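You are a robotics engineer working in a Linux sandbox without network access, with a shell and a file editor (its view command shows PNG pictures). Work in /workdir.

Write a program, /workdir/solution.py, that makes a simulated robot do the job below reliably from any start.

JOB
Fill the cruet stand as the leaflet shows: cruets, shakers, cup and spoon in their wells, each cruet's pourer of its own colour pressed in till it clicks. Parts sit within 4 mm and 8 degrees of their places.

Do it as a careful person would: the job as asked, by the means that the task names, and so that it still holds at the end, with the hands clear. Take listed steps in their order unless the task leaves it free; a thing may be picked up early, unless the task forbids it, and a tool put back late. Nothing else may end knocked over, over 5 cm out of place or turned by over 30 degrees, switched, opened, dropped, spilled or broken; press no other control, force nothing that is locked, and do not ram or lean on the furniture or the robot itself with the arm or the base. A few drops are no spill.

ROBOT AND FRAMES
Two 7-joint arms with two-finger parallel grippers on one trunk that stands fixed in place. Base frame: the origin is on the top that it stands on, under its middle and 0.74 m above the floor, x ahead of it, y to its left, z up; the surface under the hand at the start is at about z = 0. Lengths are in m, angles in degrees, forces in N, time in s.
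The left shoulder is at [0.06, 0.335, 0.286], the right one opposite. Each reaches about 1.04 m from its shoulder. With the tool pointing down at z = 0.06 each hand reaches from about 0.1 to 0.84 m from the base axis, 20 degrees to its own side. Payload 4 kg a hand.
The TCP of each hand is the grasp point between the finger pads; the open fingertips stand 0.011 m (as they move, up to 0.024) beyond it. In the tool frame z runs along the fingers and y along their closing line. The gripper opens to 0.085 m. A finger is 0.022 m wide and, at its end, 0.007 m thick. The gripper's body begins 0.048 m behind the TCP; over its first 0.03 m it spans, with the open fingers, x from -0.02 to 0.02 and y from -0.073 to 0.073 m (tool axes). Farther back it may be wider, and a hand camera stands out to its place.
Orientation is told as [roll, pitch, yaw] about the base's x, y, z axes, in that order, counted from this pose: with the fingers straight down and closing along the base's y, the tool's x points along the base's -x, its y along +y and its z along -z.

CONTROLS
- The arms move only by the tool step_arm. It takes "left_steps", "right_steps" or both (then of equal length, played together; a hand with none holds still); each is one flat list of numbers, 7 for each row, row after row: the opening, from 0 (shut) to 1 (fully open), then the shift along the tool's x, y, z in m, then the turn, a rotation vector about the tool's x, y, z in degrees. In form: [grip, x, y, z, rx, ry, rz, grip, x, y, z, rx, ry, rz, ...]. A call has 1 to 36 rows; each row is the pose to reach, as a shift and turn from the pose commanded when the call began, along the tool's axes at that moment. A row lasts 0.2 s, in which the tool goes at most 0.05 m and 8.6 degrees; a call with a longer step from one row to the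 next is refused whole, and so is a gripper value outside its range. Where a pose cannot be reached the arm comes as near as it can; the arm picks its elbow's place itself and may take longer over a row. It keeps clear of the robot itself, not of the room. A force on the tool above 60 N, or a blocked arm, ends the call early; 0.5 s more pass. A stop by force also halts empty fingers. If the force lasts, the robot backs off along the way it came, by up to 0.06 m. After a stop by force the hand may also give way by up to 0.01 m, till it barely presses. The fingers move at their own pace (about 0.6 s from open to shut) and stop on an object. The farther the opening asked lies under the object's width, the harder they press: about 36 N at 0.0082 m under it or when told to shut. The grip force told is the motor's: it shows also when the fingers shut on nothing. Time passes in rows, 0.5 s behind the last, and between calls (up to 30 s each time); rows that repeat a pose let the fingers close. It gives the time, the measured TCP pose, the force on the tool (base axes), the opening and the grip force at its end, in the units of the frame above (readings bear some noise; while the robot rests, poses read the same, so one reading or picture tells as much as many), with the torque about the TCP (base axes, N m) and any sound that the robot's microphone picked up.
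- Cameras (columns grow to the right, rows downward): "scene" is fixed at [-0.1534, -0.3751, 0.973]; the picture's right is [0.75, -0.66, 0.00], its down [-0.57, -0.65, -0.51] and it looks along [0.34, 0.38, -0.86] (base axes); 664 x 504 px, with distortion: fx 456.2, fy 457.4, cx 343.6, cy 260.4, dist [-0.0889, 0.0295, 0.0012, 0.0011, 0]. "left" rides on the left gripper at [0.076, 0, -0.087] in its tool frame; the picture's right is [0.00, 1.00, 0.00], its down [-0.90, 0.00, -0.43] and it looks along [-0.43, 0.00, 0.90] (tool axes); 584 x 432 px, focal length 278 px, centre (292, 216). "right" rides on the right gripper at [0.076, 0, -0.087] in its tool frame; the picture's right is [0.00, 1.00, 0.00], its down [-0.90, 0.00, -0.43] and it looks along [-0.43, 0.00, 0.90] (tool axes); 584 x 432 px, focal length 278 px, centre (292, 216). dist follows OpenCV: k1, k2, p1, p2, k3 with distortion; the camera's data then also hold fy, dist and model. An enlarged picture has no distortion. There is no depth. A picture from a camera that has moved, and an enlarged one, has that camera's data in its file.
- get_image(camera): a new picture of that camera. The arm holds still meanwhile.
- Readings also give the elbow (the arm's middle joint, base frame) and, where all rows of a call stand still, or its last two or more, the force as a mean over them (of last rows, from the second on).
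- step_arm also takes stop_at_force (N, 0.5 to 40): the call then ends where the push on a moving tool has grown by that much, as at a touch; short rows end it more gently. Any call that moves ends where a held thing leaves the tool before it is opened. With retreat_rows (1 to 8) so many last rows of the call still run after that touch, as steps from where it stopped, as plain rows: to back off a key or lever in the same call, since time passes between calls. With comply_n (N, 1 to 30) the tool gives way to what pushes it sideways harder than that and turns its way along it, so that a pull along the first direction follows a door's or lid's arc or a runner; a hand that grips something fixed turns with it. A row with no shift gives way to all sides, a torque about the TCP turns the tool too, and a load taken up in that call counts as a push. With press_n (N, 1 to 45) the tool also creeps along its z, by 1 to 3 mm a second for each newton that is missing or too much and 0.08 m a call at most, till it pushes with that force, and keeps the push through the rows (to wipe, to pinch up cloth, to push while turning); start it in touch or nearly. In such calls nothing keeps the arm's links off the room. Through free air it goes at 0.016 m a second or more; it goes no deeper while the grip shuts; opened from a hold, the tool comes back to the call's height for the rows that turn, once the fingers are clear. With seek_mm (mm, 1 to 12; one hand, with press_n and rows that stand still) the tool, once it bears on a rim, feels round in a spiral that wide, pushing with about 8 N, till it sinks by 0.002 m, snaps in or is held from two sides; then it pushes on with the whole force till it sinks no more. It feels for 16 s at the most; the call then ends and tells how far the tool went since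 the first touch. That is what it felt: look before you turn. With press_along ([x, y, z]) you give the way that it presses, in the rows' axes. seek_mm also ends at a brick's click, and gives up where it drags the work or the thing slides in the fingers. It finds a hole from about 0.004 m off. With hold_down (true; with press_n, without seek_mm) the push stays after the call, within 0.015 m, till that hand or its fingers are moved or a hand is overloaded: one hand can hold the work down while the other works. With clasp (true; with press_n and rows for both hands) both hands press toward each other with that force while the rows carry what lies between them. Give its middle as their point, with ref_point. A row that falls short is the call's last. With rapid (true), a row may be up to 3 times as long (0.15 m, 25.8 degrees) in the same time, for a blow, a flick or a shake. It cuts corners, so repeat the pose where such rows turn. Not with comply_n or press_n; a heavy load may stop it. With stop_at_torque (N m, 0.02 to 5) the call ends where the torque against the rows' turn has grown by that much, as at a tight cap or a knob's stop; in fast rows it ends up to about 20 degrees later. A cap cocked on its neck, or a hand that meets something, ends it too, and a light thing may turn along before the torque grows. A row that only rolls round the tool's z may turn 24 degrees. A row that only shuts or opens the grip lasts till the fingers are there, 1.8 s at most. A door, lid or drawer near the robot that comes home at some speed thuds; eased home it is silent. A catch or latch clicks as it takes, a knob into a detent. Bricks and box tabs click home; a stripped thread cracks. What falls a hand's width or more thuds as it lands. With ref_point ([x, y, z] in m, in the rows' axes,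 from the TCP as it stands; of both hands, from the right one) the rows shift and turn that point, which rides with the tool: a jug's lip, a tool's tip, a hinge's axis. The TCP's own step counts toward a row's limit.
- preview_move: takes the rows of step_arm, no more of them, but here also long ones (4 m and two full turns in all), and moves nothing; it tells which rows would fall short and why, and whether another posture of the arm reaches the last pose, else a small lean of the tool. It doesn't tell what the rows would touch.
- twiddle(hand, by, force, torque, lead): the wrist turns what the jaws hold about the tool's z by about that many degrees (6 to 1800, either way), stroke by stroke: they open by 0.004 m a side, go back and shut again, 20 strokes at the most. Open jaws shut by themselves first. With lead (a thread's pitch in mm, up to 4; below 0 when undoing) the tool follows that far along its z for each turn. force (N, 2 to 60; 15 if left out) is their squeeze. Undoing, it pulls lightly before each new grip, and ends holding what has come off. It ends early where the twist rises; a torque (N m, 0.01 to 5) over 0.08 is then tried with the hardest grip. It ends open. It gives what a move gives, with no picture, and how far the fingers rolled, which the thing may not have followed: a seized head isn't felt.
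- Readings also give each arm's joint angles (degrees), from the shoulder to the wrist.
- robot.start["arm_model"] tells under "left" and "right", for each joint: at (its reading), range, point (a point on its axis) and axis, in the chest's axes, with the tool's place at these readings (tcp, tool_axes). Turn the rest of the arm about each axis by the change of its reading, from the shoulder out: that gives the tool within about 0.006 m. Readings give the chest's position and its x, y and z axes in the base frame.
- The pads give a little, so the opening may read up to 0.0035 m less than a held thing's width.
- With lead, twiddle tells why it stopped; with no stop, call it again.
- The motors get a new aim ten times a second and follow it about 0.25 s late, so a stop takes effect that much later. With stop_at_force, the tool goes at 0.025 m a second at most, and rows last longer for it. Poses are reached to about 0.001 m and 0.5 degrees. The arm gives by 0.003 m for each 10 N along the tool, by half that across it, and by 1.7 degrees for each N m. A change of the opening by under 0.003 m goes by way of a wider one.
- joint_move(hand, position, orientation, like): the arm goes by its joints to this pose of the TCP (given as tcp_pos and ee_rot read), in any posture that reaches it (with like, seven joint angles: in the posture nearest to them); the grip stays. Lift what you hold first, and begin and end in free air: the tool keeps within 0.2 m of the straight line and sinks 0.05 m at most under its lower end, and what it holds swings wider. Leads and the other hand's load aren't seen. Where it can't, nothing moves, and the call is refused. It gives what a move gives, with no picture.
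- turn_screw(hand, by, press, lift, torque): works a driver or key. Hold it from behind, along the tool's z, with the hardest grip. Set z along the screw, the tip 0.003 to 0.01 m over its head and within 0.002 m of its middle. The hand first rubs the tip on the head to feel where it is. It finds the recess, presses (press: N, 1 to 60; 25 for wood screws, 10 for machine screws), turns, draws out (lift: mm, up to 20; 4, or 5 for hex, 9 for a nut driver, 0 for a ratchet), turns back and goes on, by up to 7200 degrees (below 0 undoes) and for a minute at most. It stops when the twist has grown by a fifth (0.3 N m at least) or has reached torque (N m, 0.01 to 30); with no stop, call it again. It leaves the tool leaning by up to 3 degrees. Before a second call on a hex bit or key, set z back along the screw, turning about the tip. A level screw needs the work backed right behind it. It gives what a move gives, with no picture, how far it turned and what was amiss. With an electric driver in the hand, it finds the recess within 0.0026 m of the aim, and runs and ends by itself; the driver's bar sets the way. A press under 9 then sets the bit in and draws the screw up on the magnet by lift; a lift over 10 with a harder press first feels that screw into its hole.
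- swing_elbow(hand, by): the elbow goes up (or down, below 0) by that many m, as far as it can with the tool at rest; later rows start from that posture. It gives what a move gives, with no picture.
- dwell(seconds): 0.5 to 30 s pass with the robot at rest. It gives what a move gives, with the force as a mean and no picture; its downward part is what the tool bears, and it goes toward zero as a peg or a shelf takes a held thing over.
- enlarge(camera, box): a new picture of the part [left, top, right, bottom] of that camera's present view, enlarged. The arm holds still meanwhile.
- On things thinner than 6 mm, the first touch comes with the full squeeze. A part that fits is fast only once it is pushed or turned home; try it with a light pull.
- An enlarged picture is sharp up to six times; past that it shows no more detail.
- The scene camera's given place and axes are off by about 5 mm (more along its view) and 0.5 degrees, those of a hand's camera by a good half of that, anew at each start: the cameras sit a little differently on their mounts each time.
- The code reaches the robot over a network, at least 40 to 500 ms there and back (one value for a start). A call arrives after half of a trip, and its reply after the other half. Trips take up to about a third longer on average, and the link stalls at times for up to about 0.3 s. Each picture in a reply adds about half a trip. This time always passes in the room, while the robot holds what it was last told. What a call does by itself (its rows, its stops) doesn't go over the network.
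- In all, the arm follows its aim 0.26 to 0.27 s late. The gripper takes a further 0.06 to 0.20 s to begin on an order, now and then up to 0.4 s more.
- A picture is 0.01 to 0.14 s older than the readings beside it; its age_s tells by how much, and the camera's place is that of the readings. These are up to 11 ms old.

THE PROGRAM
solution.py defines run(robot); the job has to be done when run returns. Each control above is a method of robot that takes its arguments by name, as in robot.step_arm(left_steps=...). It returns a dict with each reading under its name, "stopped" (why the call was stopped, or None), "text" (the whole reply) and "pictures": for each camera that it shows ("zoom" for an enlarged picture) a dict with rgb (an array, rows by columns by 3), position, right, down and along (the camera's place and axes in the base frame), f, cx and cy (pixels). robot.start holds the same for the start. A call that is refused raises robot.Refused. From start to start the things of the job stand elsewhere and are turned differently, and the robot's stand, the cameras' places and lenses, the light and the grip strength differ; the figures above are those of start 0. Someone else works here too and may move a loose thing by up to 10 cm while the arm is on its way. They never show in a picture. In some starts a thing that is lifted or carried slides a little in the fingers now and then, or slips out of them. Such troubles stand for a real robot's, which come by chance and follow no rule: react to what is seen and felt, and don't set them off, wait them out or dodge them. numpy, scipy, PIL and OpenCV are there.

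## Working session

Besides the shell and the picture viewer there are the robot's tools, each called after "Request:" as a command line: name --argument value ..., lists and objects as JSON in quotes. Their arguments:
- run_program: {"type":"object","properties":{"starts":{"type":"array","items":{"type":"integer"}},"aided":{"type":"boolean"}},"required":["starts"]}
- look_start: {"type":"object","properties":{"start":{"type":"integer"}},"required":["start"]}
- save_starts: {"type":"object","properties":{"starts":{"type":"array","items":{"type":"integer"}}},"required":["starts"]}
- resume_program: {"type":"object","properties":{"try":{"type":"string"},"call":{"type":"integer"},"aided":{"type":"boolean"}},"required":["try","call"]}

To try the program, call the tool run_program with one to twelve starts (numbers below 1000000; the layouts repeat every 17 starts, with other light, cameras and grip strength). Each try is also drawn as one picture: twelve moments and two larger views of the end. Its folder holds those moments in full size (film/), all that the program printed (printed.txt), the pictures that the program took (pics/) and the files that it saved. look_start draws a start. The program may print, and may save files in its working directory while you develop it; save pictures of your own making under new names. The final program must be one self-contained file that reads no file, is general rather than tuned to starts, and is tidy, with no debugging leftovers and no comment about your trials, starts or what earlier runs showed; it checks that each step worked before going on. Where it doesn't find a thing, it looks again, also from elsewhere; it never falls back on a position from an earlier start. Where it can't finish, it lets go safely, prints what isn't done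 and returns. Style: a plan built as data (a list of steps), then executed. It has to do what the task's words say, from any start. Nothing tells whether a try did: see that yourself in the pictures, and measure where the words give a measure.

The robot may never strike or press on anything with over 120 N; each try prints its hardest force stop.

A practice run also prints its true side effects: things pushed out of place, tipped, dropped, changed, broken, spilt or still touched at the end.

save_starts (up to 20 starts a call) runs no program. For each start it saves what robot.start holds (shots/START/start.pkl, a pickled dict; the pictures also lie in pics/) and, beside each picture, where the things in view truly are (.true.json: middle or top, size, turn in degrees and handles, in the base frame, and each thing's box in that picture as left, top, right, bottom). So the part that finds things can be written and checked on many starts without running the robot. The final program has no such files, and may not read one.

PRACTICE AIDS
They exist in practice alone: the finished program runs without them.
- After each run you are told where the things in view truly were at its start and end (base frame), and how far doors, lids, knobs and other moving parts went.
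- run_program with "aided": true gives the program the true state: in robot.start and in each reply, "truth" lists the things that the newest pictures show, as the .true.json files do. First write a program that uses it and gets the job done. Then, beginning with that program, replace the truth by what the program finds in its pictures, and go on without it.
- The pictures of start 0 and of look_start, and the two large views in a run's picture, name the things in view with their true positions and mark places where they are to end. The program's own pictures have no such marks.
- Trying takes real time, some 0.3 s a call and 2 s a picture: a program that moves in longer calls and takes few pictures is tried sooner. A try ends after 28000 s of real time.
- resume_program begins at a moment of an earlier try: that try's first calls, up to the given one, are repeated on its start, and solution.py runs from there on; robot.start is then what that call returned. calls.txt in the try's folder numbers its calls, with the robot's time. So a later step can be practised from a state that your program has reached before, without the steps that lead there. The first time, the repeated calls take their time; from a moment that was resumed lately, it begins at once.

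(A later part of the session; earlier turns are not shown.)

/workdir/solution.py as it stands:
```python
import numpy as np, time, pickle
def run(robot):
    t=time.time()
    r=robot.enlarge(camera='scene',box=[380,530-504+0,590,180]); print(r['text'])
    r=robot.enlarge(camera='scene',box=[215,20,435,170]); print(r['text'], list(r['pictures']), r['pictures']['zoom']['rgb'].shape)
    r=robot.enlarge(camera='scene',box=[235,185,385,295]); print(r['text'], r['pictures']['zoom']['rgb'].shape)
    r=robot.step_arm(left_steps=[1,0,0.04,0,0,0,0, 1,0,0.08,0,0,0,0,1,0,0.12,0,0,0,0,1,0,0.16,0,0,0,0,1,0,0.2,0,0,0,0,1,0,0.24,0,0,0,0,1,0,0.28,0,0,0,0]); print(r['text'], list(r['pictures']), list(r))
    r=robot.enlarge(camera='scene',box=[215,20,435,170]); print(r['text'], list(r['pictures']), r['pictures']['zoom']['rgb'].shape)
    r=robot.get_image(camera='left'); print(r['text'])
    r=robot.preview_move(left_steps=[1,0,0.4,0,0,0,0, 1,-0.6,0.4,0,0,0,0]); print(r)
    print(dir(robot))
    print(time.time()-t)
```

View /workdir/runs/003_start4/pics/005_zoom.png

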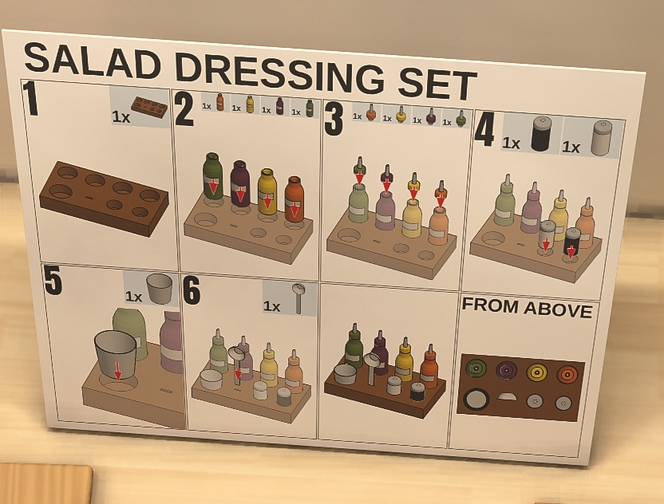

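View /workdir/runs/003_start4/pics/003_zoom.png

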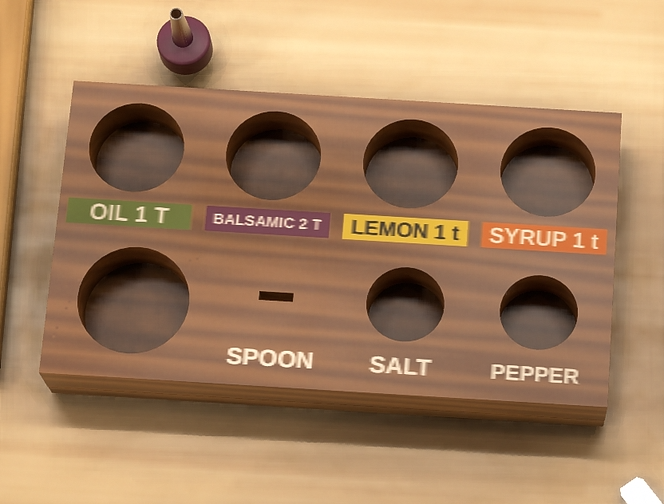

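View /workdir/runs/003_start4/film.png

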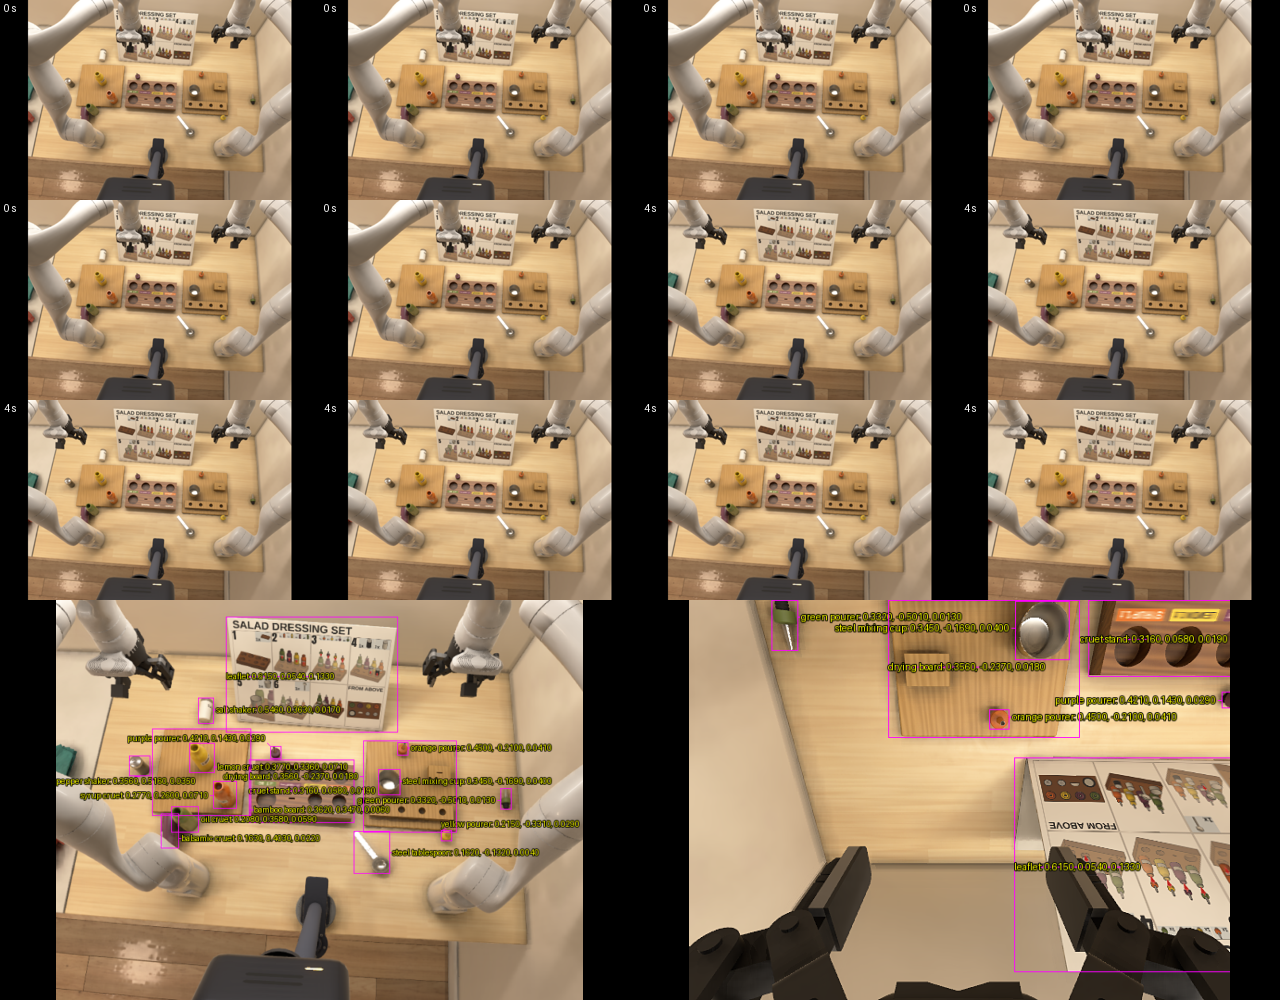

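```bash
cd /workdir; pip list 2>/dev/null | head -40; which gcc g++ cc; free -g; mkdir -p dev; cat > dev/base0.py <<'E'
import numpy as np, time, pickle, cv2
from scipy.spatial.transform import Rotation as Rot
R0=np.diag([-1.,1,-1])
def rot(v): return Rot.from_rotvec(v).as_matrix()
def rpy2R(a): return Rot.from_euler('xyz',a,degrees=True).as_matrix()@R0
def R2rpy(R): return Rot.from_matrix(R@R0).as_euler('xyz',degrees=True)
def unit(v): v=np.asarray(v,float); return v/np.linalg.norm(v)
class Bot:
    def __init__(s,robot):
        s.r=robot; s.last=dict(robot.start); s.grip={'left':1.,'right':1.}; s.log=[]
    def upd(s,r):
        s.last.update({k:v for k,v in r.items() if k!='pictures'}); return r
    def pose(s,h): return np.array(s.last[h+'_tcp_pos']),rpy2R(s.last[h+'_ee_rot'])
    def q(s,h): return np.array(s.last[h+'_joint angles'])
    def move(s,h,p,R,step=0.04,astep=8,hold=1,**kw):
        p0,Ra=s.pose(h); d=Ra.T@(np.asarray(p)-p0); w=Rot.from_matrix(Ra.T@R).as_rotvec()
        n=max(1,int(np.ceil(max(np.linalg.norm(d)/step,np.degrees(np.linalg.norm(w))/astep))))
        rows=[]
        for i in list(range(1,n+1))+[n]*hold: rows+=[s.grip[h],*(d*i/n),*np.degrees(w*i/n)]
        r=s.upd(s.r.step_arm(**{h+'_steps':[float(x) for x in rows]},**kw))
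        p1,R1=s.pose(h)
        print('move',h,np.round(p,4),'err mm',np.round((p1-p)*1e3,1),'deg',np.round(np.degrees(Rot.from_matrix(R1@R.T).as_rotvec()),2),r['stopped'],'q',s.q(h),'t',r['clock'])
        return r
    def jmove(s,h,p,R,like=None):
        kw={} if like is None else {'like':[float(x) for x in like]}
        try: r=s.upd(s.r.joint_move(hand=h,position=[float(x) for x in p],orientation=[float(x) for x in R2rpy(R)],**kw))
        except s.r.Refused as e: print('refused',e); return None
        p1,R1=s.pose(h)
        print('jmove',h,np.round(p,4),'err mm',np.round((p1-p)*1e3,1),'deg',np.round(np.degrees(Rot.from_matrix(R1@R.T).as_rotvec()),2),r['stopped'],'q',s.q(h),'t',r['clock'])
        return r
    def setgrip(s,h,g):
        s.grip[h]=g
        r=s.upd(s.r.step_arm(**{h+'_steps':[g,0,0,0,0,0,0]})); print('grip',g,r[h+'_width'],r[h+'_grasp_force']); return r
    def pic(s,h,box=None,tag=''):
        r=s.r.get_image(camera=h) if box is None else s.r.enlarge(camera=h,box=[int(x) for x in box])
        P=r['pictures'][h if box is None else 'zoom']; P['hand']=h; P['tag']=tag
        if h!='scene': P['tcp']=s.pose(h); P['width']=s.last[h+'_width']
        P['truth']=r.get('truth'); s.log.append(P); return P
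    def save(s): pickle.dump(s.log,open('log.pkl','wb'))
CAMP=np.array([0.076,0,-0.087]); CAMR=np.array([[0,1,0],[-0.9026,0,-0.4305],[-0.4305,0,0.9026]]).T
def view_pose(target,dist,az,elev,ahead=0):
    """camera looks at target along azimuth az, elev deg below the horizon (>90: past vertical)"""
    a,e=np.radians([az,elev]); al=np.array([np.cos(a)*np.cos(e),np.sin(a)*np.cos(e),-np.sin(e)])
    right=np.array([-np.sin(a),np.cos(a),0]); down=np.cross(al,right)
    Rc=np.stack([right,down,al],1); c=np.asarray(target)-al*dist
    Rc=Rc@rot([-np.radians(ahead),0,0])
    R=Rc@CAMR.T
    U,_,V=np.linalg.svd(R); R=U@V
    return c-R@CAMP,R
def proj(P,X):
    d=np.asarray(X)-P['position']; z=d@P['along']
    return np.stack([P['cx']+P['f']*(d@P['right'])/z,P['cy']+P['f']*(d@P['down'])/z],-1)
E
cat dev/base0.py > solution.py; cat >> solution.py <<'E'
def run(robot):
    b=Bot(robot)
    T={t['name']:t for t in robot.start['truth']}
    b.jmove('left',[0.42,0.45,0.33],rpy2R([0,0,90]))
    for box in [[270,45,330,100],[218,40,278,95],[262,95,322,150],[310,105,370,160],[360,112,420,150]]:
        b.pic('scene',box)
    def look(h,name,dist,az,elev,size):
        c=np.array(T[name]['centre'])
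        p,R=view_pose(c,dist,az,elev,ahead=15)
        if b.jmove(h,p,R) is None: return
        b.move(h,p,R)
        P=b.pic(h,tag=name); u,v=proj(P,c); r=size/dist*278/2
        b.pic(h,[max(0,u-r*1.35),max(0,v-r),u+r*1.35,v+r],tag=name)
    look('left','salt shaker',0.28,30,90,0.09)
    look('left','lemon cruet',0.30,90,55,0.15)
    look('left','pepper shaker',0.28,90,55,0.1)
    look('left','balsamic cruet',0.30,180,90,0.14)
    look('right','green pourer',0.25,-20,90,0.08)
    look('right','steel tablespoon',0.28,120,90,0.14)
    look('right','steel tablespoon',0.28,150,60,0.14)
    look('right','steel mixing cup',0.28,90,55,0.1)
    look('right','orange pourer',0.28,60,50,0.08)
    look('right','cruet stand',0.33,70,90,0.3)
    b.save()
E
```

```text
               total        used        free      shared  buff/cache   available
Mem:               3           0           3           0           0           3
Swap:              0           0           0which: no gcc in (/usr/local/sbin:/usr/local/bin:/usr/sbin:/usr/bin:/sbin:/bin)
which: no g++ in (/usr/local/sbin:/usr/local/bin:/usr/sbin:/usr/bin:/sbin:/bin)
which: no cc in (/usr/local/sbin:/usr/local/bin:/usr/sbin:/usr/bin:/sbin:/bin)
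```

Request:
run_program --starts '[4]' --aided true

```text
start 4: the program ran to its end; ended at 58 s after 43 calls; force stops 0; side effects: none; picture: runs/004_start4/film.png
truly, at the start (base frame, m): cruet stand middle [0.316, 0.058, 0.019], turned -90.0 degrees; oil cruet middle [0.208, 0.358, 0.059], turned 100.0 degrees; balsamic cruet middle [0.163, 0.403, 0.022], turned -84.0 degrees; lemon cruet middle [0.377, 0.336, 0.071], turned -17.0 degrees; syrup cruet middle [0.277, 0.26, 0.071], turned -115.0 degrees; steel mixing cup middle [0.345, -0.169, 0.04], turned 111.0 degrees; steel tablespoon middle [0.162, -0.132, 0.004], turned 129.0 degrees; salt shaker middle [0.546, 0.363, 0.017], turned -89.0 degrees; pepper shaker middle [0.356, 0.516, 0.035], turned 158.0 degrees; green pourer middle [0.332, -0.501, 0.013], turned -91.0 degrees; purple pourer middle [0.421, 0.143, 0.029], turned -76.0 degrees; yellow pourer middle [0.215, -0.331, 0.029], turned 5.0 degrees; orange pourer middle [0.45, -0.21, 0.041], turned -105.0 degrees; leaflet middle [0.615, 0.054, 0.133], turned -91.0 degrees; drying board middle [0.356, -0.237, 0.018], turned -90.0 degrees; bamboo board middle [0.362, 0.347, 0.006], turned -88.0 degrees
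truly, at the end (base frame, m): cruet stand middle [0.316, 0.058, 0.019], turned -90.0 degrees; oil cruet middle [0.208, 0.358, 0.059], turned 100.0 degrees; balsamic cruet middle [0.163, 0.403, 0.022], turned -84.0 degrees; lemon cruet middle [0.377, 0.336, 0.071], turned -17.0 degrees; syrup cruet middle [0.277, 0.26, 0.071], turned -115.0 degrees; steel mixing cup middle [0.345, -0.169, 0.04], turned 111.0 degrees; steel tablespoon middle [0.162, -0.132, 0.004], turned 129.0 degrees; salt shaker middle [0.546, 0.363, 0.017], turned -89.0 degrees; pepper shaker middle [0.356, 0.516, 0.035], turned 158.0 degrees; green pourer middle [0.332, -0.501, 0.013], turned -91.0 degrees; purple pourer middle [0.421, 0.143, 0.029], turned -76.0 degrees; orange pourer middle [0.45, -0.21, 0.041], turned -105.0 degrees; bamboo board middle [0.362, 0.347, 0.006], turned -88.0 degrees; leaflet middle [0.615, 0.054, 0.133], turned -91.0 degrees; folded t-shirt middle [0.325, 0.8, 0.03], turned -89.0 degrees; folded t-shirt middle [0.333, 0.803, 0.01], turned -91.0 degrees
0.2 -0.  -0.3] None q [ 46.2  12.5  18.6 105.8  18.5  74.9  55.9] t 13.8
move left [0.377  0.2692 0.2691] err mm [ 0.2 -0.1  0.1] deg [-0.3  -0.09  0.26] None q [ 45.8  12.4  18.8 105.7  18.1  74.8  56.1] t 15.0
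jmove left [0.356  0.4606 0.2167] err mm [-0.7  0.2 -0. ] deg [-0.3   0.09  0.04] None q [ 24.    7.7  28.2 123.5  26.7  51.3  76.7] t 17.6
move left [0.356  0.4606 0.2167] err mm [ 0.4  0.1 -0.8] deg [ 0.3   0.09 -0.06] None q [ 24.4   8.1  28.1 123.5  27.3  51.2  75.8] t 18.7
refused it found no way there; nothing moved
jmove right [ 0.3873 -0.5211  0.1636] err mm [ 88.8 191.5 136.8] deg [-2.99 -8.28 16.  ] stopped (right hand): the arm was blocked (upper arm on something outside); the commanded pose is now the measured one q [-40.2  30.1 -66.   86.2  27.7  83.8 149. ] t 21.7
move right [ 0.3873 -0.5211  0.1636] err mm [ 79.7 171.  119.4] deg [-3.18 -7.3  14.65] stopped in row 3 (right hand): the arm was blocked (upper arm on something outside); the commanded pose is now the measured one q [-43.3  30.4 -65.5  89.3  27.9  81.6 149.6] t 22.8
jmove right [ 0.1326 -0.081   0.1846] err mm [0.2 0.  0.1] deg [ 0.04  0.13 -0.02] None q [-40.5 -32.7 -92.3 121.5 -25.8  63.9 -98.1] t 36.7
move right [ 0.1326 -0.081   0.1846] err mm [-0.1  0.1 -0.7] deg [ 0.06 -0.31 -0.05] None q [-40.  -33.  -92.1 121.7 -25.9  63.5 -98.4] t 37.8
jmove right [ 0.196  -0.1517  0.1898] err mm [-0.1  0.6 -0.4] deg [-0.03  0.13  0.13] None q [-18.7  10.5 -53.5 128.8 -11.5  54.  -57.4] t 41.4
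move right [ 0.196  -0.1517  0.1898] err mm [-0.2  0.5  1. ] deg [-0.  -0.   0.1] None q [-18.8  10.2 -53.6 128.7 -11.6  54.2 -57.3] t 42.6
jmove right [ 0.345  -0.2244  0.2217] err mm [ 0.2 -0.   0.4] deg [-0.    0.09  0.04] None q [-35.8   8.3 -34.4 122.7 -24.8  53.9 -72.9] t 45.0
move right [ 0.345  -0.2244  0.2217] err mm [-0.2  0.3  0.3] deg [-0.  -0.   0.1] None q [-35.8   8.3 -34.4 122.8 -24.8  53.9 -72.9] t 46.1
jmove right [ 0.4145 -0.2715  0.2172] err mm [ 0.7 -0.3 -0.2] deg [ 0.3   0.13 -0.05] None q [-39.9  10.2 -28.  124.4 -35.6  43.1 -81.8] t 48.0
move right [ 0.4145 -0.2715  0.2172] err mm [-0.9 -0.  -0.2] deg [-0.35 -0.    0.  ] None q [-39.6   9.7 -28.1 124.7 -35.3  42.8 -82.3] t 49.1
jmove right [0.3361 0.1133 0.2496] err mm [-0.  -0.4  0.2] deg [ 0.06 -0.13 -0.18] None q [  82.5   46.    53.7   62.2  -29.7   95.7 -147.1] t 56.0
move right [0.3361 0.1133 0.2496] err mm [-0.   0.9 -0.8] deg [ 0.06 -0.13  0.32] None q [  82.5   46.1   53.5   62.1  -29.7   95.6 -146.7] t 57.1
```

```bash
cd /workdir; ls runs/004_start4; cat > mont.py <<'E'
import sys,cv2,numpy as np
def mont(ims,cols,w=500,labels=None):
    h=int(w*0.75); out=[]
    for i,im in enumerate(ims):
        s=min(w/im.shape[1],h/im.shape[0]); im=cv2.resize(im,None,fx=s,fy=s,interpolation=cv2.INTER_AREA if s<1 else cv2.INTER_CUBIC)
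        c=np.zeros((h,w,3),np.uint8); c[:im.shape[0],:im.shape[1]]=im[:h,:w]
        cv2.putText(c,str(labels[i] if labels else i),(4,16),0,0.5,(255,0,0),2); out.append(c)
    while len(out)%cols: out.append(np.zeros_like(out[0]))
    return np.vstack([np.hstack(out[i:i+cols]) for i in range(0,len(out),cols)])
if __name__=='__main__':
    out,cols,w=sys.argv[1],int(sys.argv[2]),int(sys.argv[3]); fs=sys.argv[4:]
    cv2.imwrite(out,mont([cv2.imread(f) for f in fs],cols,w,[f.split('/')[-1][:-4] for f in fs]))
E
ls runs/004_start4/pics/*zoom.png | wc -l; python3 mont.py tmp/a.png 3 600 $(ls runs/004_start4/pics/*zoom.png | head -5);  python3 mont.py tmp/b.png 3 584 $(ls runs/004_start4/pics/*zoom.png | tail -n +6); python3 -c "
import importlib
for m in 'torch sklearn numba skimage matplotlib mujoco jax'.split():
    try: importlib.import_module(m); print(m,'ok')
    except Exception as e: print(m,'no')"
```

```text
calls.txt
film
film.png
log.pkl
pics
printed.txt
solution.py
14
torch no
sklearn no
numba no
skimage no
matplotlib no
mujoco ok
jax no
```

View /workdir/tmp/a.png

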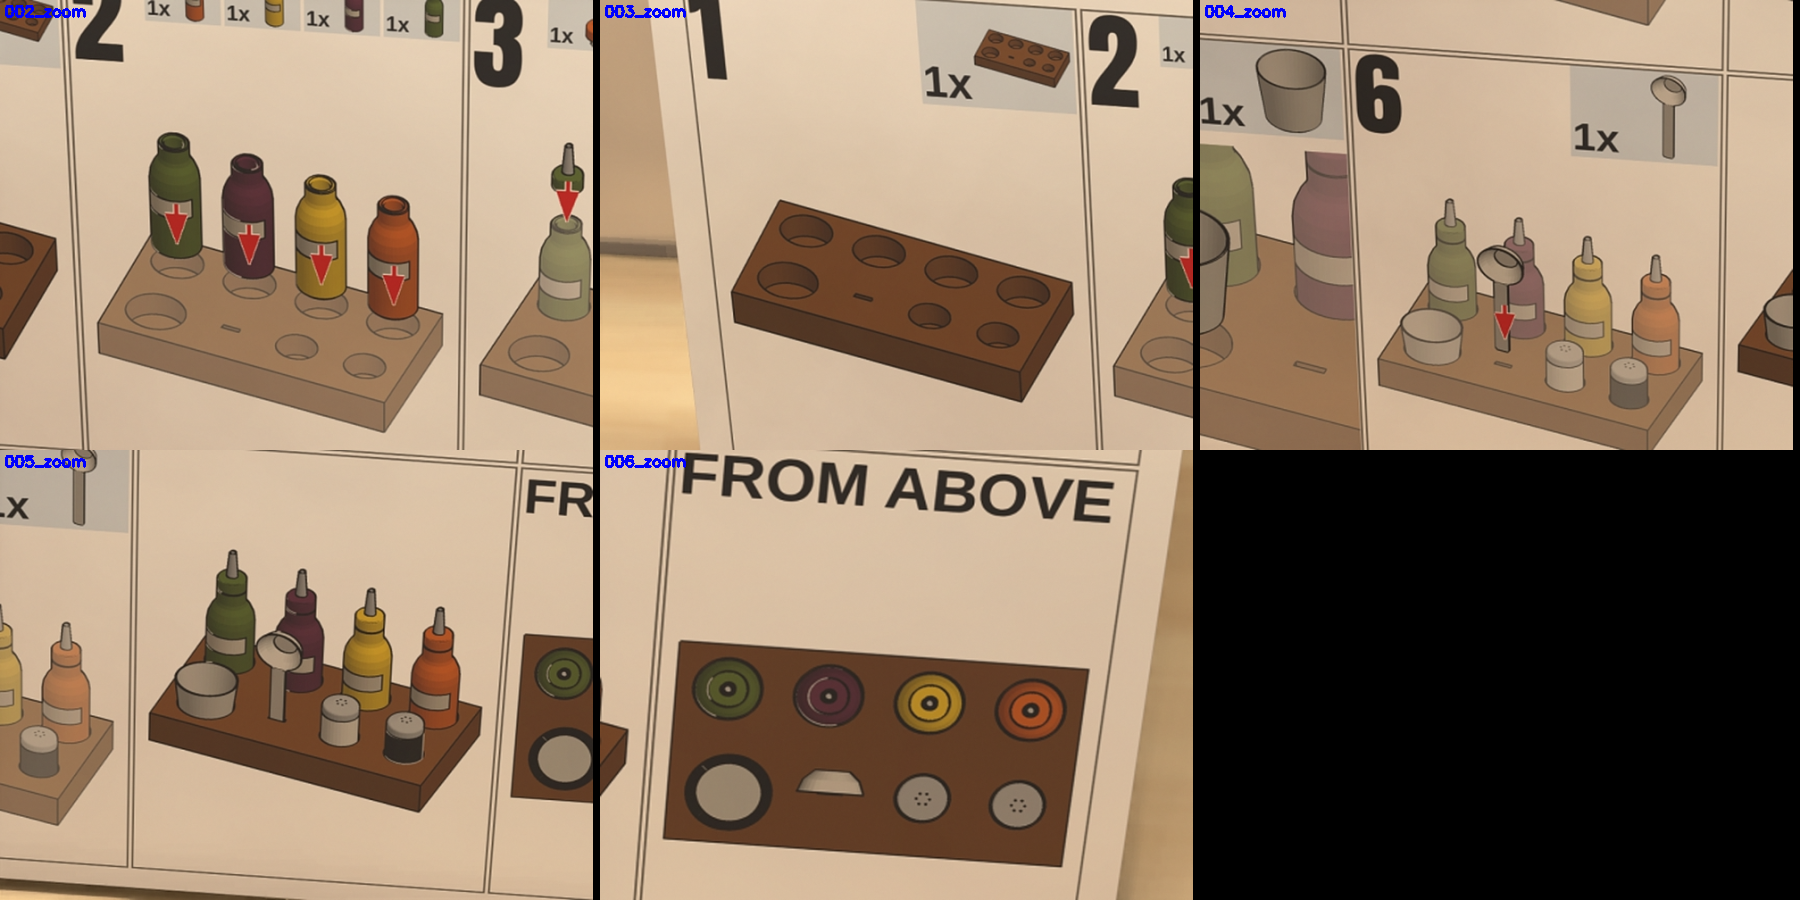

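View /workdir/tmp/b.png

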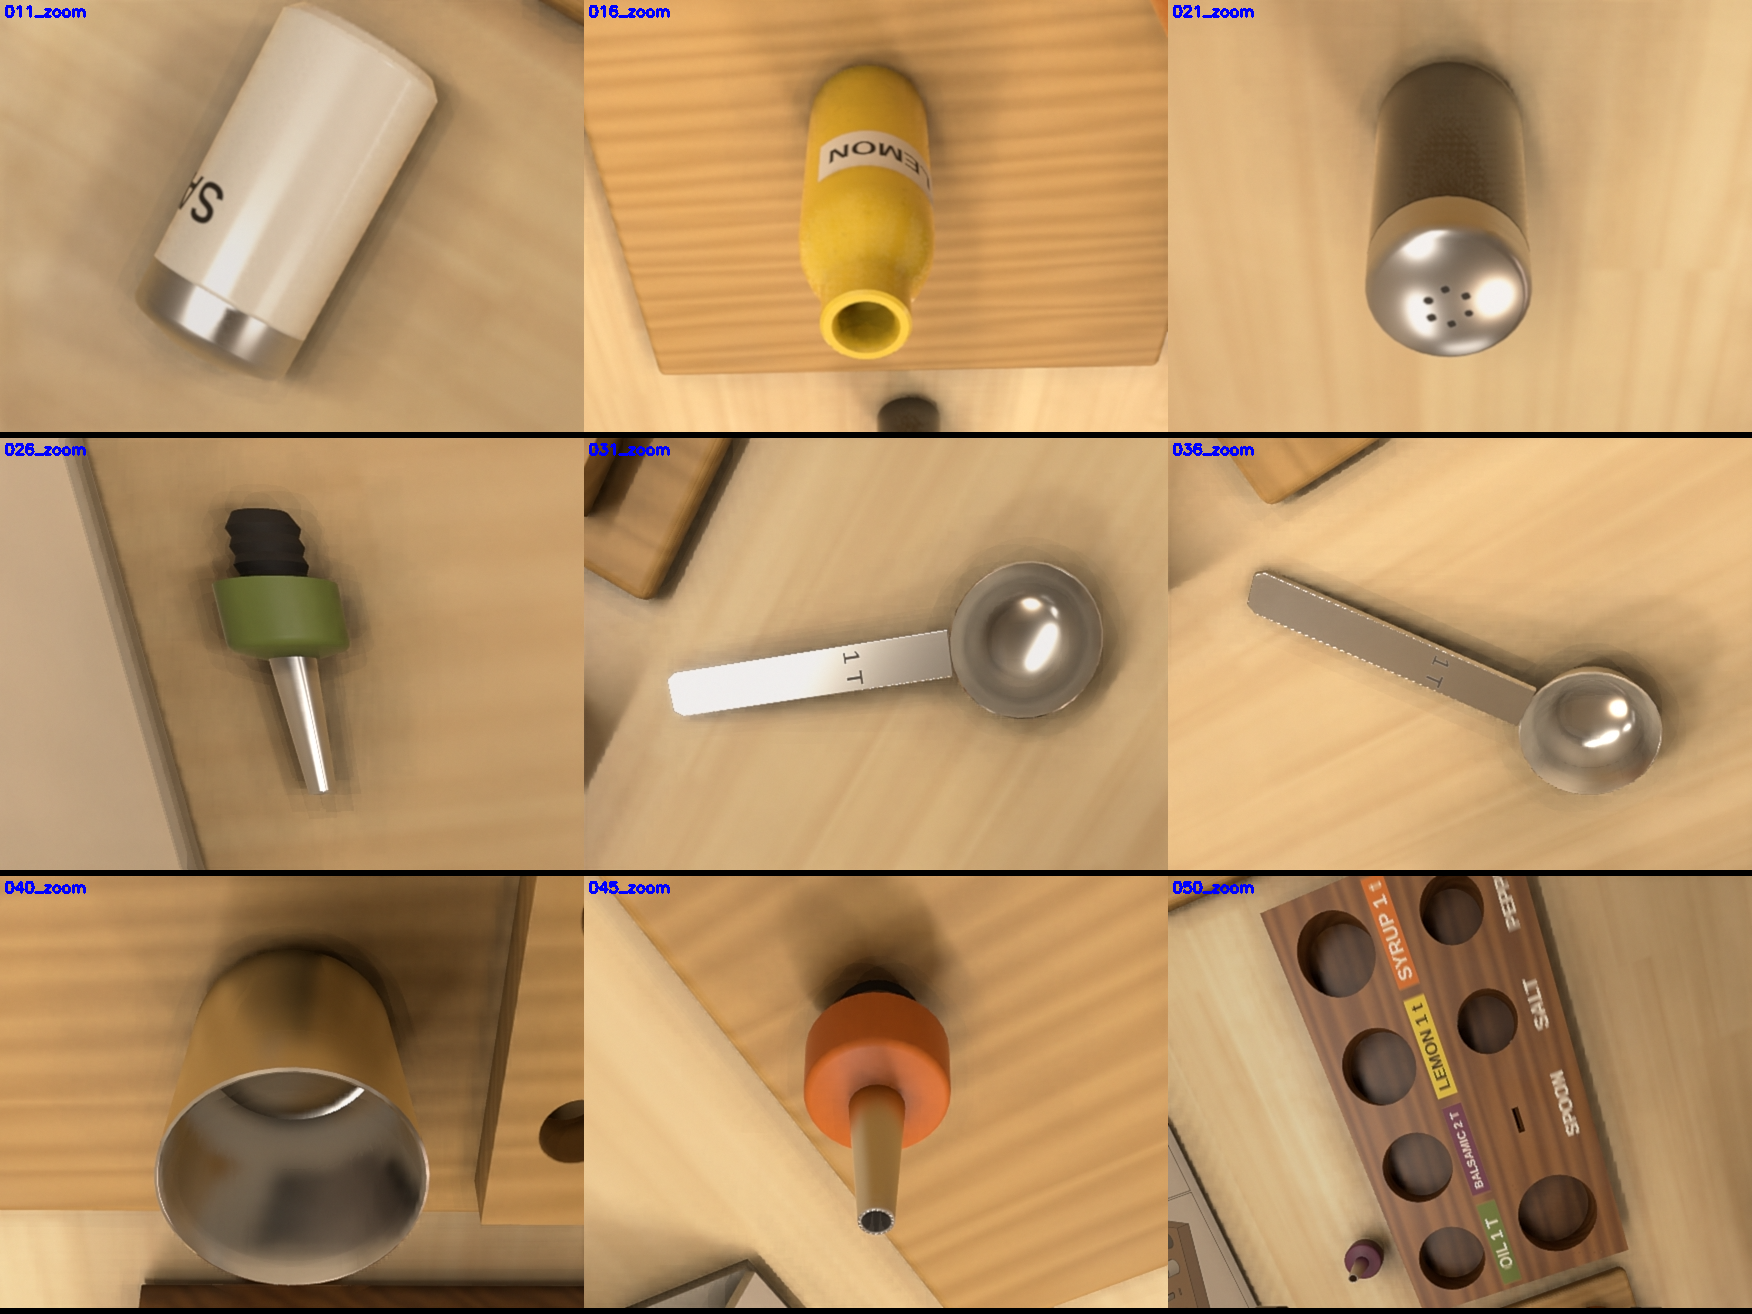

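```bash
cd /workdir; cat > dev/kin0.py <<'E'
def rots(axis,ang):
    a=np.asarray(axis,float); K=np.array([[0,-a[2],a[1]],[a[2],0,-a[0]],[-a[1],a[0],0]])
    ang=np.asarray(ang)[...,None,None]
    return np.eye(3)+np.sin(ang)*K+(1-np.cos(ang))*(K@K)
class Kin:
    def __init__(s,start,h):
        m=start['arm_model'][h]; C=np.array(start['chest axes']).T; c=np.array(start['chest position'])
        s.at=np.array(m['at']); s.lim=np.array(m['range']); s.pt=np.array(m['point'])@C.T+c
        s.ax=np.array([unit(a) for a in m['axis']])@C.T; s.tcp=C@m['tcp']+c; s.Rt=C@np.array(m['tool_axes']).T
        s.sg=np.array([-1,1,1,1,1,1,1.]) if s.ax[0,2]<0 else np.array([1,1,-1,1,-1,1,-1.])
        P,A,p,R=s.fk(np.zeros(7))
        s.S=np.array([P[0,0],P[0,1],P[1,2]]); s.L1=P[3,2]-P[1,2]; s.L2=P[5,2]-P[3,2]; s.L3=p[2]-P[5,2]; s.Rz=R
    def fk(s,q):
        q=np.asarray(q,float); R=np.broadcast_to(np.eye(3),q.shape[:-1]+(3,3)); t=np.zeros(q.shape[:-1]+(3,)); P=[];A=[]
        for i in range(7):
            P.append(R@s.pt[i]+t); A.append(R@s.ax[i])
            R=R@rots(s.ax[i],np.radians(q[...,i]-s.at[i])); t=P[-1]-R@s.pt[i]
        return np.stack(P,-2),np.stack(A,-2),R@s.tcp+t,R@s.Rt
    def ik(s,p,R,sw=np.arange(-90,91,15)):
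        W=p-s.L3*R[:,2]; d=W-s.S; L=np.linalg.norm(d); n=d/L
        if L>s.L1+s.L2-0.005 or L<0.2: return np.zeros((0,7))
        a=(s.L1**2-s.L2**2+L*L)/(2*L); r=np.sqrt(s.L1**2-a*a)
        u=unit(np.array([0,0,1])-n[2]*n); v=np.cross(n,u); sw=np.radians(sw)[:,None]
        E=a*n+r*(np.cos(sw)*u+np.sin(sw)*v); out=[]; Z=[0,0,1];Y=[0,1,0]
        for b1 in (1,-1):
            q1=np.arctan2(b1*E[:,1],b1*E[:,0]); q2=b1*np.arccos(E[:,2]/s.L1); M=rots(Z,q1)@rots(Y,q2)
            f=np.einsum('nji,nj->ni',M,d-E)/s.L2; q3=np.arctan2(f[:,1],f[:,0]); q4=np.arccos(f[:,2])
            M=M@rots(Z,q3)@rots(Y,q4); N=M.transpose(0,2,1)@R@s.Rz.T
            for b2 in (1,-1):
                q5=np.arctan2(b2*N[:,1,2],b2*N[:,0,2]); q6=b2*np.arccos(np.clip(N[:,2,2],-1,1)); q7=np.arctan2(b2*N[:,2,1],-b2*N[:,2,0])
                out.append(np.degrees(np.stack([q1,q2,q3,q4,q5,q6,q7],1))*s.sg)
        q=np.vstack(out); return q[np.all((q>s.lim[:,0]+3)&(q<s.lim[:,1]-3),1)]
E
cat > t1.py <<'E'
exec(open('dev/base0.py').read()); exec(open('dev/kin0.py').read())
np.set_printoptions(precision=4,suppress=True,linewidth=150)
import re
st=pickle.load(open('shots/4/start.pkl','rb'))
K={h:Kin(st,h) for h in ('left','right')}
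for h in K:
    k=K[h]; P,A,p,R=k.fk(np.zeros(7)); print(P,A,p,R,k.S,k.L1,k.L2,k.L3,sep='\n')
    q=k.ik(np.array(st[h+'_tcp_pos']),rpy2R(st[h+'_ee_rot'])); i=np.argsort(np.abs(q-k.at).max(1))[:2]; print(q[i],k.at)
    print(np.abs(k.fk(q)[2]-st[h+'_tcp_pos']).max())
for l in open('runs/004_start4/printed.txt'):
    m=re.match(r'j?move (\w+) \[(.*?)\] err mm \[(.*?)\].* q \[(.*?)\]',l)
    if m:
        f=lambda x:np.array(x.split(),float); h=m[1]; p=f(m[2])+f(m[3])/1e3; q=f(m[4])
        P,A,pp,R=K[h].fk(q); print(h,(pp-p)*1e3,'elbow',P[3])
E
python3 t1.py
```

```text
[[0.0598 0.33   0.1577]
 [0.0598 0.3354 0.286 ]
 [0.0598 0.3418 0.4964]
 [0.0597 0.3354 0.7068]
 [0.0597 0.329  0.9152]
 [0.0598 0.3288 1.0211]
 [0.0598 0.3287 1.1885]]
[[ 0.      0.     -1.    ]
 [-0.0005  1.      0.    ]
 [-0.     -0.      1.    ]
 [-0.0005  1.     -0.    ]
 [-0.      0.0001  1.    ]
 [-0.0006  1.     -0.    ]
 [-0.      0.      1.    ]]
[0.0598 0.3287 1.3306]
[[-1.      0.0006 -0.    ]
 [-0.0006 -1.      0.    ]
 [-0.      0.      1.    ]]
[0.0598 0.33   0.286 ]
0.42077713818138945
0.31433797341986813
0.30950002461722703
[[  3.5361  20.4395 -35.9332  84.0716  12.0374  79.3681 139.9942]
 [-10.5101  26.8585 -61.2001  84.0716  23.5182  82.8559 129.0198]] [  2.21  22.05 -38.52  83.06  13.75  79.65 138.84]
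0.019399520995042357
[[ 0.06   -0.33    0.1577]
 [ 0.06   -0.3354  0.286 ]
 [ 0.0601 -0.3418  0.4964]
 [ 0.0601 -0.3354  0.7068]
 [ 0.06   -0.329   0.9152]
 [ 0.06   -0.3287  1.0212]
 [ 0.0601 -0.3286  1.1887]]
[[ 0.      0.      1.    ]
 [-0.0004  1.      0.    ]
 [-0.0001  0.     -1.    ]
 [-0.0003  1.     -0.    ]
 [-0.     -0.0001 -1.    ]
 [-0.0004  1.     -0.    ]
 [ 0.     -0.0001 -1.    ]]
[ 0.0601 -0.3286  1.3307]
[[-1.      0.0004 -0.    ]
 [-0.0004 -1.      0.0001]
 [-0.      0.0001  1.    ]]
[ 0.06  -0.33   0.286]
0.4207621206524414
0.314408049402248
0.3095000737738083
[[-34.6876  24.3538 -65.9861  83.3466  22.1688  86.4921 149.3413]
 [-39.484   32.4896 -82.6242  83.3466  32.2014  91.6719 139.2841]] [-35.31  29.33 -71.96  81.88  27.79  88.42 144.98]
0.023532599478033656
left [ 0.0769 -0.104   0.239 ] elbow [0.1219 0.3703 0.7002]
left [-0.7171 -0.0873  0.1301] elbow [0.3427 0.4645 0.5671]
left [-0.2466  0.7759  0.3283] elbow [0.3415 0.4646 0.5682]
left [-0.6124 -0.4166 -0.1916] elbow [0.1283 0.2668 0.6964]
left [-0.2822  0.5082 -0.0578] elbow [0.1282 0.2678 0.6965]
left [-1.0469  0.5688  0.1592] elbow [0.1165 0.3115 0.7026]
left [-0.349   0.4091  0.3587] elbow [0.119  0.3099 0.7022]
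right [-0.0931  0.3989  0.2601] elbow [ 0.2115 -0.4699  0.6529]
right [0.1016 0.1067 0.1087] elbow [ 0.2051 -0.4792  0.6519]
right [-0.4029 -0.3608  0.0008] elbow [-0.1248 -0.1881  0.6366]
right [-0.19   -0.0918 -0.1339] elbow [-0.1274 -0.1885  0.6354]
right [0.216  0.0323 0.581 ] elbow [ 0.1253 -0.3605  0.7007]
right [0.4531 0.345  0.2517] elbow [ 0.1232 -0.3599  0.701 ]
right [0.106  0.1088 0.2763] elbow [ 0.1026 -0.3687  0.7029]
right [-0.3504 -0.1325 -0.0377] elbow [ 0.1026 -0.3687  0.7029]
right [ 0.1547 -0.2337  0.0012] elbow [ 0.111  -0.3806  0.7006]
right [-0.0251  0.5136  0.0514] elbow [ 0.1085 -0.378   0.7013]
right [ 0.1815 -0.0253  0.1069] elbow [ 0.1078 -0.0273  0.5746]
right [-0.3517  0.1039  0.0599] elbow [ 0.1078 -0.0268  0.574 ]
```

```bash
cd /workdir; cat >> dev/kin0.py <<'E'
    def refine(s,q,p,R):
        for _ in range(3):
            P,A,pp,RR=s.fk(q)
            J=np.concatenate([np.cross(A,pp[:,None]-P),A],2).transpose(0,2,1)
            e=np.concatenate([p-pp,Rot.from_matrix(R@RR.transpose(0,2,1)).as_rotvec()],1)
            q=q+np.degrees((J.transpose(0,2,1)@np.linalg.solve(J@J.transpose(0,2,1)+1e-5*np.eye(6),e[...,None]))[...,0])
        return q
def go(b,K,h,p,R):
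    k=K[h]; q=k.ik(np.asarray(p,float),R,np.arange(-45,46,7.5))
    if not len(q): print('no ik',h,p); return False
    q=k.refine(q,np.asarray(p,float),R); q=q[np.all((q>k.lim[:,0]+3)&(q<k.lim[:,1]-3),1)]
    if len(q): q=q[k.fk(q)[0][:,3,1]>-0.37]
    if not len(q): print('no ik',h,p); return False
    q0=b.q(h); c=np.abs(q-q0).sum(1)+300*np.abs(k.fk(q)[0][:,3,2]-0.7); q=q[np.argmin(c)]
    t0=b.last['clock']; w=time.time()
    r=b.jmove(h,p,R,like=q)
    if r is None: return False
    print('   like',np.round(q,1),'dq max',np.abs(q-q0).max().round(0),np.abs(q-q0).argmax(),'dt',round(r['clock']-t0,1),'real',round(time.time()-w,1))
    return True
E
cat dev/base0.py dev/kin0.py > solution.py; cat >> solution.py <<'E'
def run(robot):
    w=time.time()
    b=Bot(robot); K={h:Kin(robot.start,h) for h in ('left','right')}
    T={t['name']:t for t in robot.start['truth']}
    S=robot.start['pictures']['scene']; c=S['position']
    p=np.array([0.36,0.5,0.3]); d=p-c; az=np.degrees(np.arctan2(d[1],d[0]))
    def shot(tag):
        u,v=proj(S,p+[0,0,0.09]); r=0.15/np.linalg.norm(d)*S['f']
        P=b.pic('scene',[u-r*1.32,max(0,v-r),u+r*1.32,v+r],tag=tag); P['tcp']=b.pose('left'); P['width']=b.last['left_width']
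    go(b,K,'left',p,rpy2R([0,0,az+90+90])); shot('g')
    for g in (0.55,0.3,0.0):
        b.setgrip('left',g); shot('g'); b.pic('left',tag='fingers')
    b.setgrip('left',1)
    go(b,K,'left',p,rpy2R([0,0,az+90+180])); shot('g')
    b.setgrip('left',0.2); shot('g'); b.setgrip('left',1)
    print('real',time.time()-w)
    c=np.array(T['cruet stand']['centre'])+[0,0,0.019]
    go(b,K,'right',[0.4,-0.25,0.35],rpy2R([0,0,60]))
    for h,azs in (('left',(0,-90,180,90,45)),('right',(30,90,180,-90))):
        for a in azs:
            for dist,el in ((0.3,90),) if a in(180,90) else ((0.36,70),):
                p,R=view_pose(c,dist,a,el,ahead=12)
                if go(b,K,h,p,R):
                    P=b.pic(h,tag='stand'); u,v=proj(P,c); r=0.16/dist*278
                    b.pic(h,[max(0,u-r*1.35),max(0,v-r),u+r*1.35,v+r],tag='stand')
        if h=='left': go(b,K,'left',[0.36,0.5,0.35],rpy2R([0,0,90]))
    print('real',time.time()-w)
    b.save()
E
```

```text
(no output)
```

Request:
run_program --starts '[14]' --aided true

```text
start 14: the program ran to its end; ended at 126 s after 46 calls; force stops 0; side effects: none; picture: runs/005_start14/film.png
truly, at the start (base frame, m): cruet stand middle [0.235, 0.111, 0.019], turned -87.0 degrees; oil cruet middle [0.351, 0.381, 0.071], turned 152.0 degrees; balsamic cruet middle [0.275, 0.589, 0.059], turned -76.0 degrees; lemon cruet middle [0.52, 0.604, 0.022], turned -2.0 degrees; syrup cruet middle [0.453, 0.248, 0.059], turned 0.0 degrees; steel mixing cup middle [0.199, -0.317, 0.028], turned -129.0 degrees; steel tablespoon middle [0.464, -0.236, 0.008], turned -55.0 degrees; salt shaker middle [0.168, 0.379, 0.017], turned -89.0 degrees; pepper shaker middle [0.344, 0.466, 0.047], turned -45.0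 degrees; green pourer middle [0.204, -0.084, 0.029], turned 133.0 degrees; purple pourer middle [0.424, -0.33, 0.029], turned -171.0 degrees; yellow pourer middle [0.398, -0.206, 0.041], turned -141.0 degrees; orange pourer middle [0.466, -0.108, 0.041], turned -124.0 degrees; drying board middle [0.356, -0.187, 0.018], turned -90.0 degrees; leaflet middle [0.626, 0.119, 0.133], turned -89.0 degrees; bamboo board middle [0.356, 0.403, 0.006], turned -90.0 degrees
truly, at the end (base frame, m): cruet stand middle [0.235, 0.111, 0.019], turned -87.0 degrees; oil cruet middle [0.351, 0.381, 0.071], turned 152.0 degrees; balsamic cruet middle [0.275, 0.589, 0.059], turned -76.0 degrees; lemon cruet middle [0.52, 0.604, 0.022], turned -2.0 degrees; syrup cruet middle [0.453, 0.248, 0.059], turned 0.0 degrees; steel mixing cup middle [0.199, -0.317, 0.028], turned -129.0 degrees; steel tablespoon middle [0.464, -0.236, 0.008], turned -55.0 degrees; salt shaker middle [0.168, 0.379, 0.017], turned -89.0 degrees; pepper shaker middle [0.344, 0.466, 0.047], turned -45.0 degrees; green pourer middle [0.204, -0.084, 0.029], turned 133.0 degrees; purple pourer middle [0.424, -0.33, 0.029], turned -171.0 degrees; yellow pourer middle [0.398, -0.206, 0.041], turned -141.0 degrees; orange pourer middle [0.466, -0.108, 0.041], turned -124.0 degrees; bamboo board middle [0.356, 0.403, 0.006], turned -90.0 degrees; leaflet middle [0.626, 0.119, 0.133], turned -89.0 degrees
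0.35] err mm [0.3 0.6 0. ] deg [-0.12  0.19  0.2 ] None q [ 1.500e+01  5.300e+00  2.100e+00  9.290e+01 -1.000e-01  8.200e+01
 -1.327e+02] t 43.7
   like [ 1.31e+01  5.20e+00  1.00e-01  9.31e+01 -0.00e+00  8.17e+01 -1.33e+02] dq max 273.0 6 dt 14.6 real 5.5
jmove left [0.1972 0.111  0.2985] err mm [ 0.4 -0.3  0.2] deg [-0.1   0.   -0.11] None q [ 31.2  -8.3 -28.  115.    1.7  68.9 120.5] t 49.9
   like [ 29.9  -8.4 -29.3 115.    1.6  69.  120.5] dq max 107.0 6 dt 6.2 real 2.7
jmove left [0.235  0.1488 0.2985] err mm [-0.2  0.  -0.1] deg [ 0.2  -0.2  -0.18] None q [   8.6  -10.4  -25.1  116.7  -10.3   69.5 -120. ] t 63.1
   like [  10.5  -10.3  -23.4  116.7  -10.1   69.4 -120.4] dq max 241.0 6 dt 13.2 real 5.0
jmove left [0.1814 0.111  0.2357] err mm [-0.   0.4 -0.4] deg [-0.1  -0.1   0.08] None q [  8.8 -10.  -57.7 126.8   5.   53.1 -69.5] t 66.9
   like [  8.5  -9.8 -58.1 126.6   5.1  53.3 -69.4] dq max 51.0 6 dt 3.8 real 1.4
jmove left [0.235  0.1646 0.2357] err mm [ 0.2 -0.3 -0.1] deg [0.1  0.19 0.25] None q [  1.3  -9.6 -22.  130.3 -19.6  55.   77.4] t 75.5
   like [ -3.2 -10.1 -25.4 130.4 -20.6  55.3  79.2] dq max 149.0 6 dt 8.6 real 3.1
jmove left [0.2083 0.0843 0.2985] err mm [ 0.  -0.2 -0.2] deg [ 0.14  0.14 -0.18] None q [ -6.7   6.4 -76.9 107.1  12.5  74.7  61.3] t 79.1
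   like [ -6.5   5.6 -76.  107.2  11.8  74.5  62. ] dq max 54.0 2 dt 3.6 real 1.3
jmove left [0.36 0.5  0.35] err mm [-0.1  0.4  0.3] deg [-0.2 -0.1 -0.1] None q [-84.6  12.7 -66.9  92.2  11.6  82.8 106.9] t 83.7
   like [-85.8  13.5 -69.3  92.3  12.7  83.  105.5] dq max 79.0 0 dt 4.6 real 1.8
jmove right [0.2023 0.0921 0.2985] err mm [ 0.2 -0.1 -0.4] deg [0.09 0.05 0.11] None q [ 73.8  16.1  -0.6  89.5   4.9  69.8 134.3] t 98.0
   like [ 74.4  16.1   0.   89.4   4.8  69.9 134.2] dq max 267.0 6 dt 14.3 real 5.9
jmove right [0.235  0.1646 0.2357] err mm [-0.2 -0.1  0.1] deg [0.1 0.  0.2] None q [  73.7   42.3    2.3   58.6    2.6   91.8 -162. ] t 114.1
   like [  72.7   42.6    0.    58.3    4.    92.1 -163. ] dq max 297.0 6 dt 16.1 real 6.1
jmove right [0.1814 0.111  0.2357] err mm [0.2 0.3 0.3] deg [-0. -0. -0.] None q [ 83.6  22.6   0.3  93.4  14.9  63.3 -90. ] t 118.9
   like [ 83.5  22.5   0.   93.5  15.   63.3 -90.2] dq max 72.0 6 dt 4.8 real 1.8
jmove right [0.235  0.1488 0.2985] err mm [-0.5 -0.4  0.2] deg [ 0.   -0.2  -0.28] None q [70.  33.1 -2.3 62.8  3.4 90.2 17.6] t 125.6
   like [71.1 33.1  0.  62.7  2.1 90.3 18.9] dq max 109.0 6 dt 6.7 real 2.6
real 64.60179591178894
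```

```bash
cd /workdir; cat > t2.py <<'E'
exec(open('dev/base0.py').read())
from mont import mont
L=pickle.load(open('runs/005_start14/log.pkl','rb'))
ims=[]
for P in L:
    if P['tag']!='g': continue
    p,R=P['tcp']; d=R.T@(p-P['position']); print(P['width'],unit(d),P['f'])
    ax=1 if abs(d[0])>abs(d[1]) else 0
    # rectify onto the tool's plane
    s=2200; a=np.arange(-0.11,0.11,1/s); z=np.arange(-0.2,0.04,1/s)
    A,Z=np.meshgrid(a,z); X=np.zeros(A.shape+(3,)); X[...,ax]=A; X[...,2]=Z
    uv=proj(P,X@R.T+p).astype(np.float32); im=cv2.remap(P['rgb'][:,:,::-1],uv[...,0],uv[...,1],cv2.INTER_CUBIC)
    im=(255*(im/255.)**0.6).astype(np.uint8)
    for v in np.arange(-0.1,0.11,0.02):
        x=int((v+0.11)*s); cv2.line(im,(x,0),(x,im.shape[0]),(255,128,0) if abs(v)>1e-6 else (0,0,255),1); cv2.putText(im,str(int(round(v*1e3))),(x,im.shape[0]-4),0,0.35,(0,0,0),1)
    for v in np.arange(-0.2,0.04,0.02):
        y=int((v+0.2)*s); cv2.line(im,(0,y),(im.shape[1],y),(255,128,0) if abs(v)>1e-6 else (0,0,255),1); cv2.putText(im,str(int(round(v*1e3))),(0,y-2),0,0.35,(0,0,0),1)
    ims.append(im)
cv2.imwrite('tmp/a.png',np.vstack([np.hstack(ims[:3]),np.hstack(ims[3:6])]))
E
python3 t2.py
```

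```text
0.0853 [0.9359085  0.00471577 0.35221165] 1171.9
0.0471 [0.93586273 0.00471579 0.35233325] 1171.9
0.0251 [0.93584793 0.00464859 0.35237343] 1171.9
0.0 [0.93584793 0.00464859 0.35237343] 1171.9
0.0853 [-2.50298555e-05  9.35113802e-01  3.54347537e-01] 1171.9
0.0167 [0.00167532 0.93505109 0.35450904] 1171.9
```

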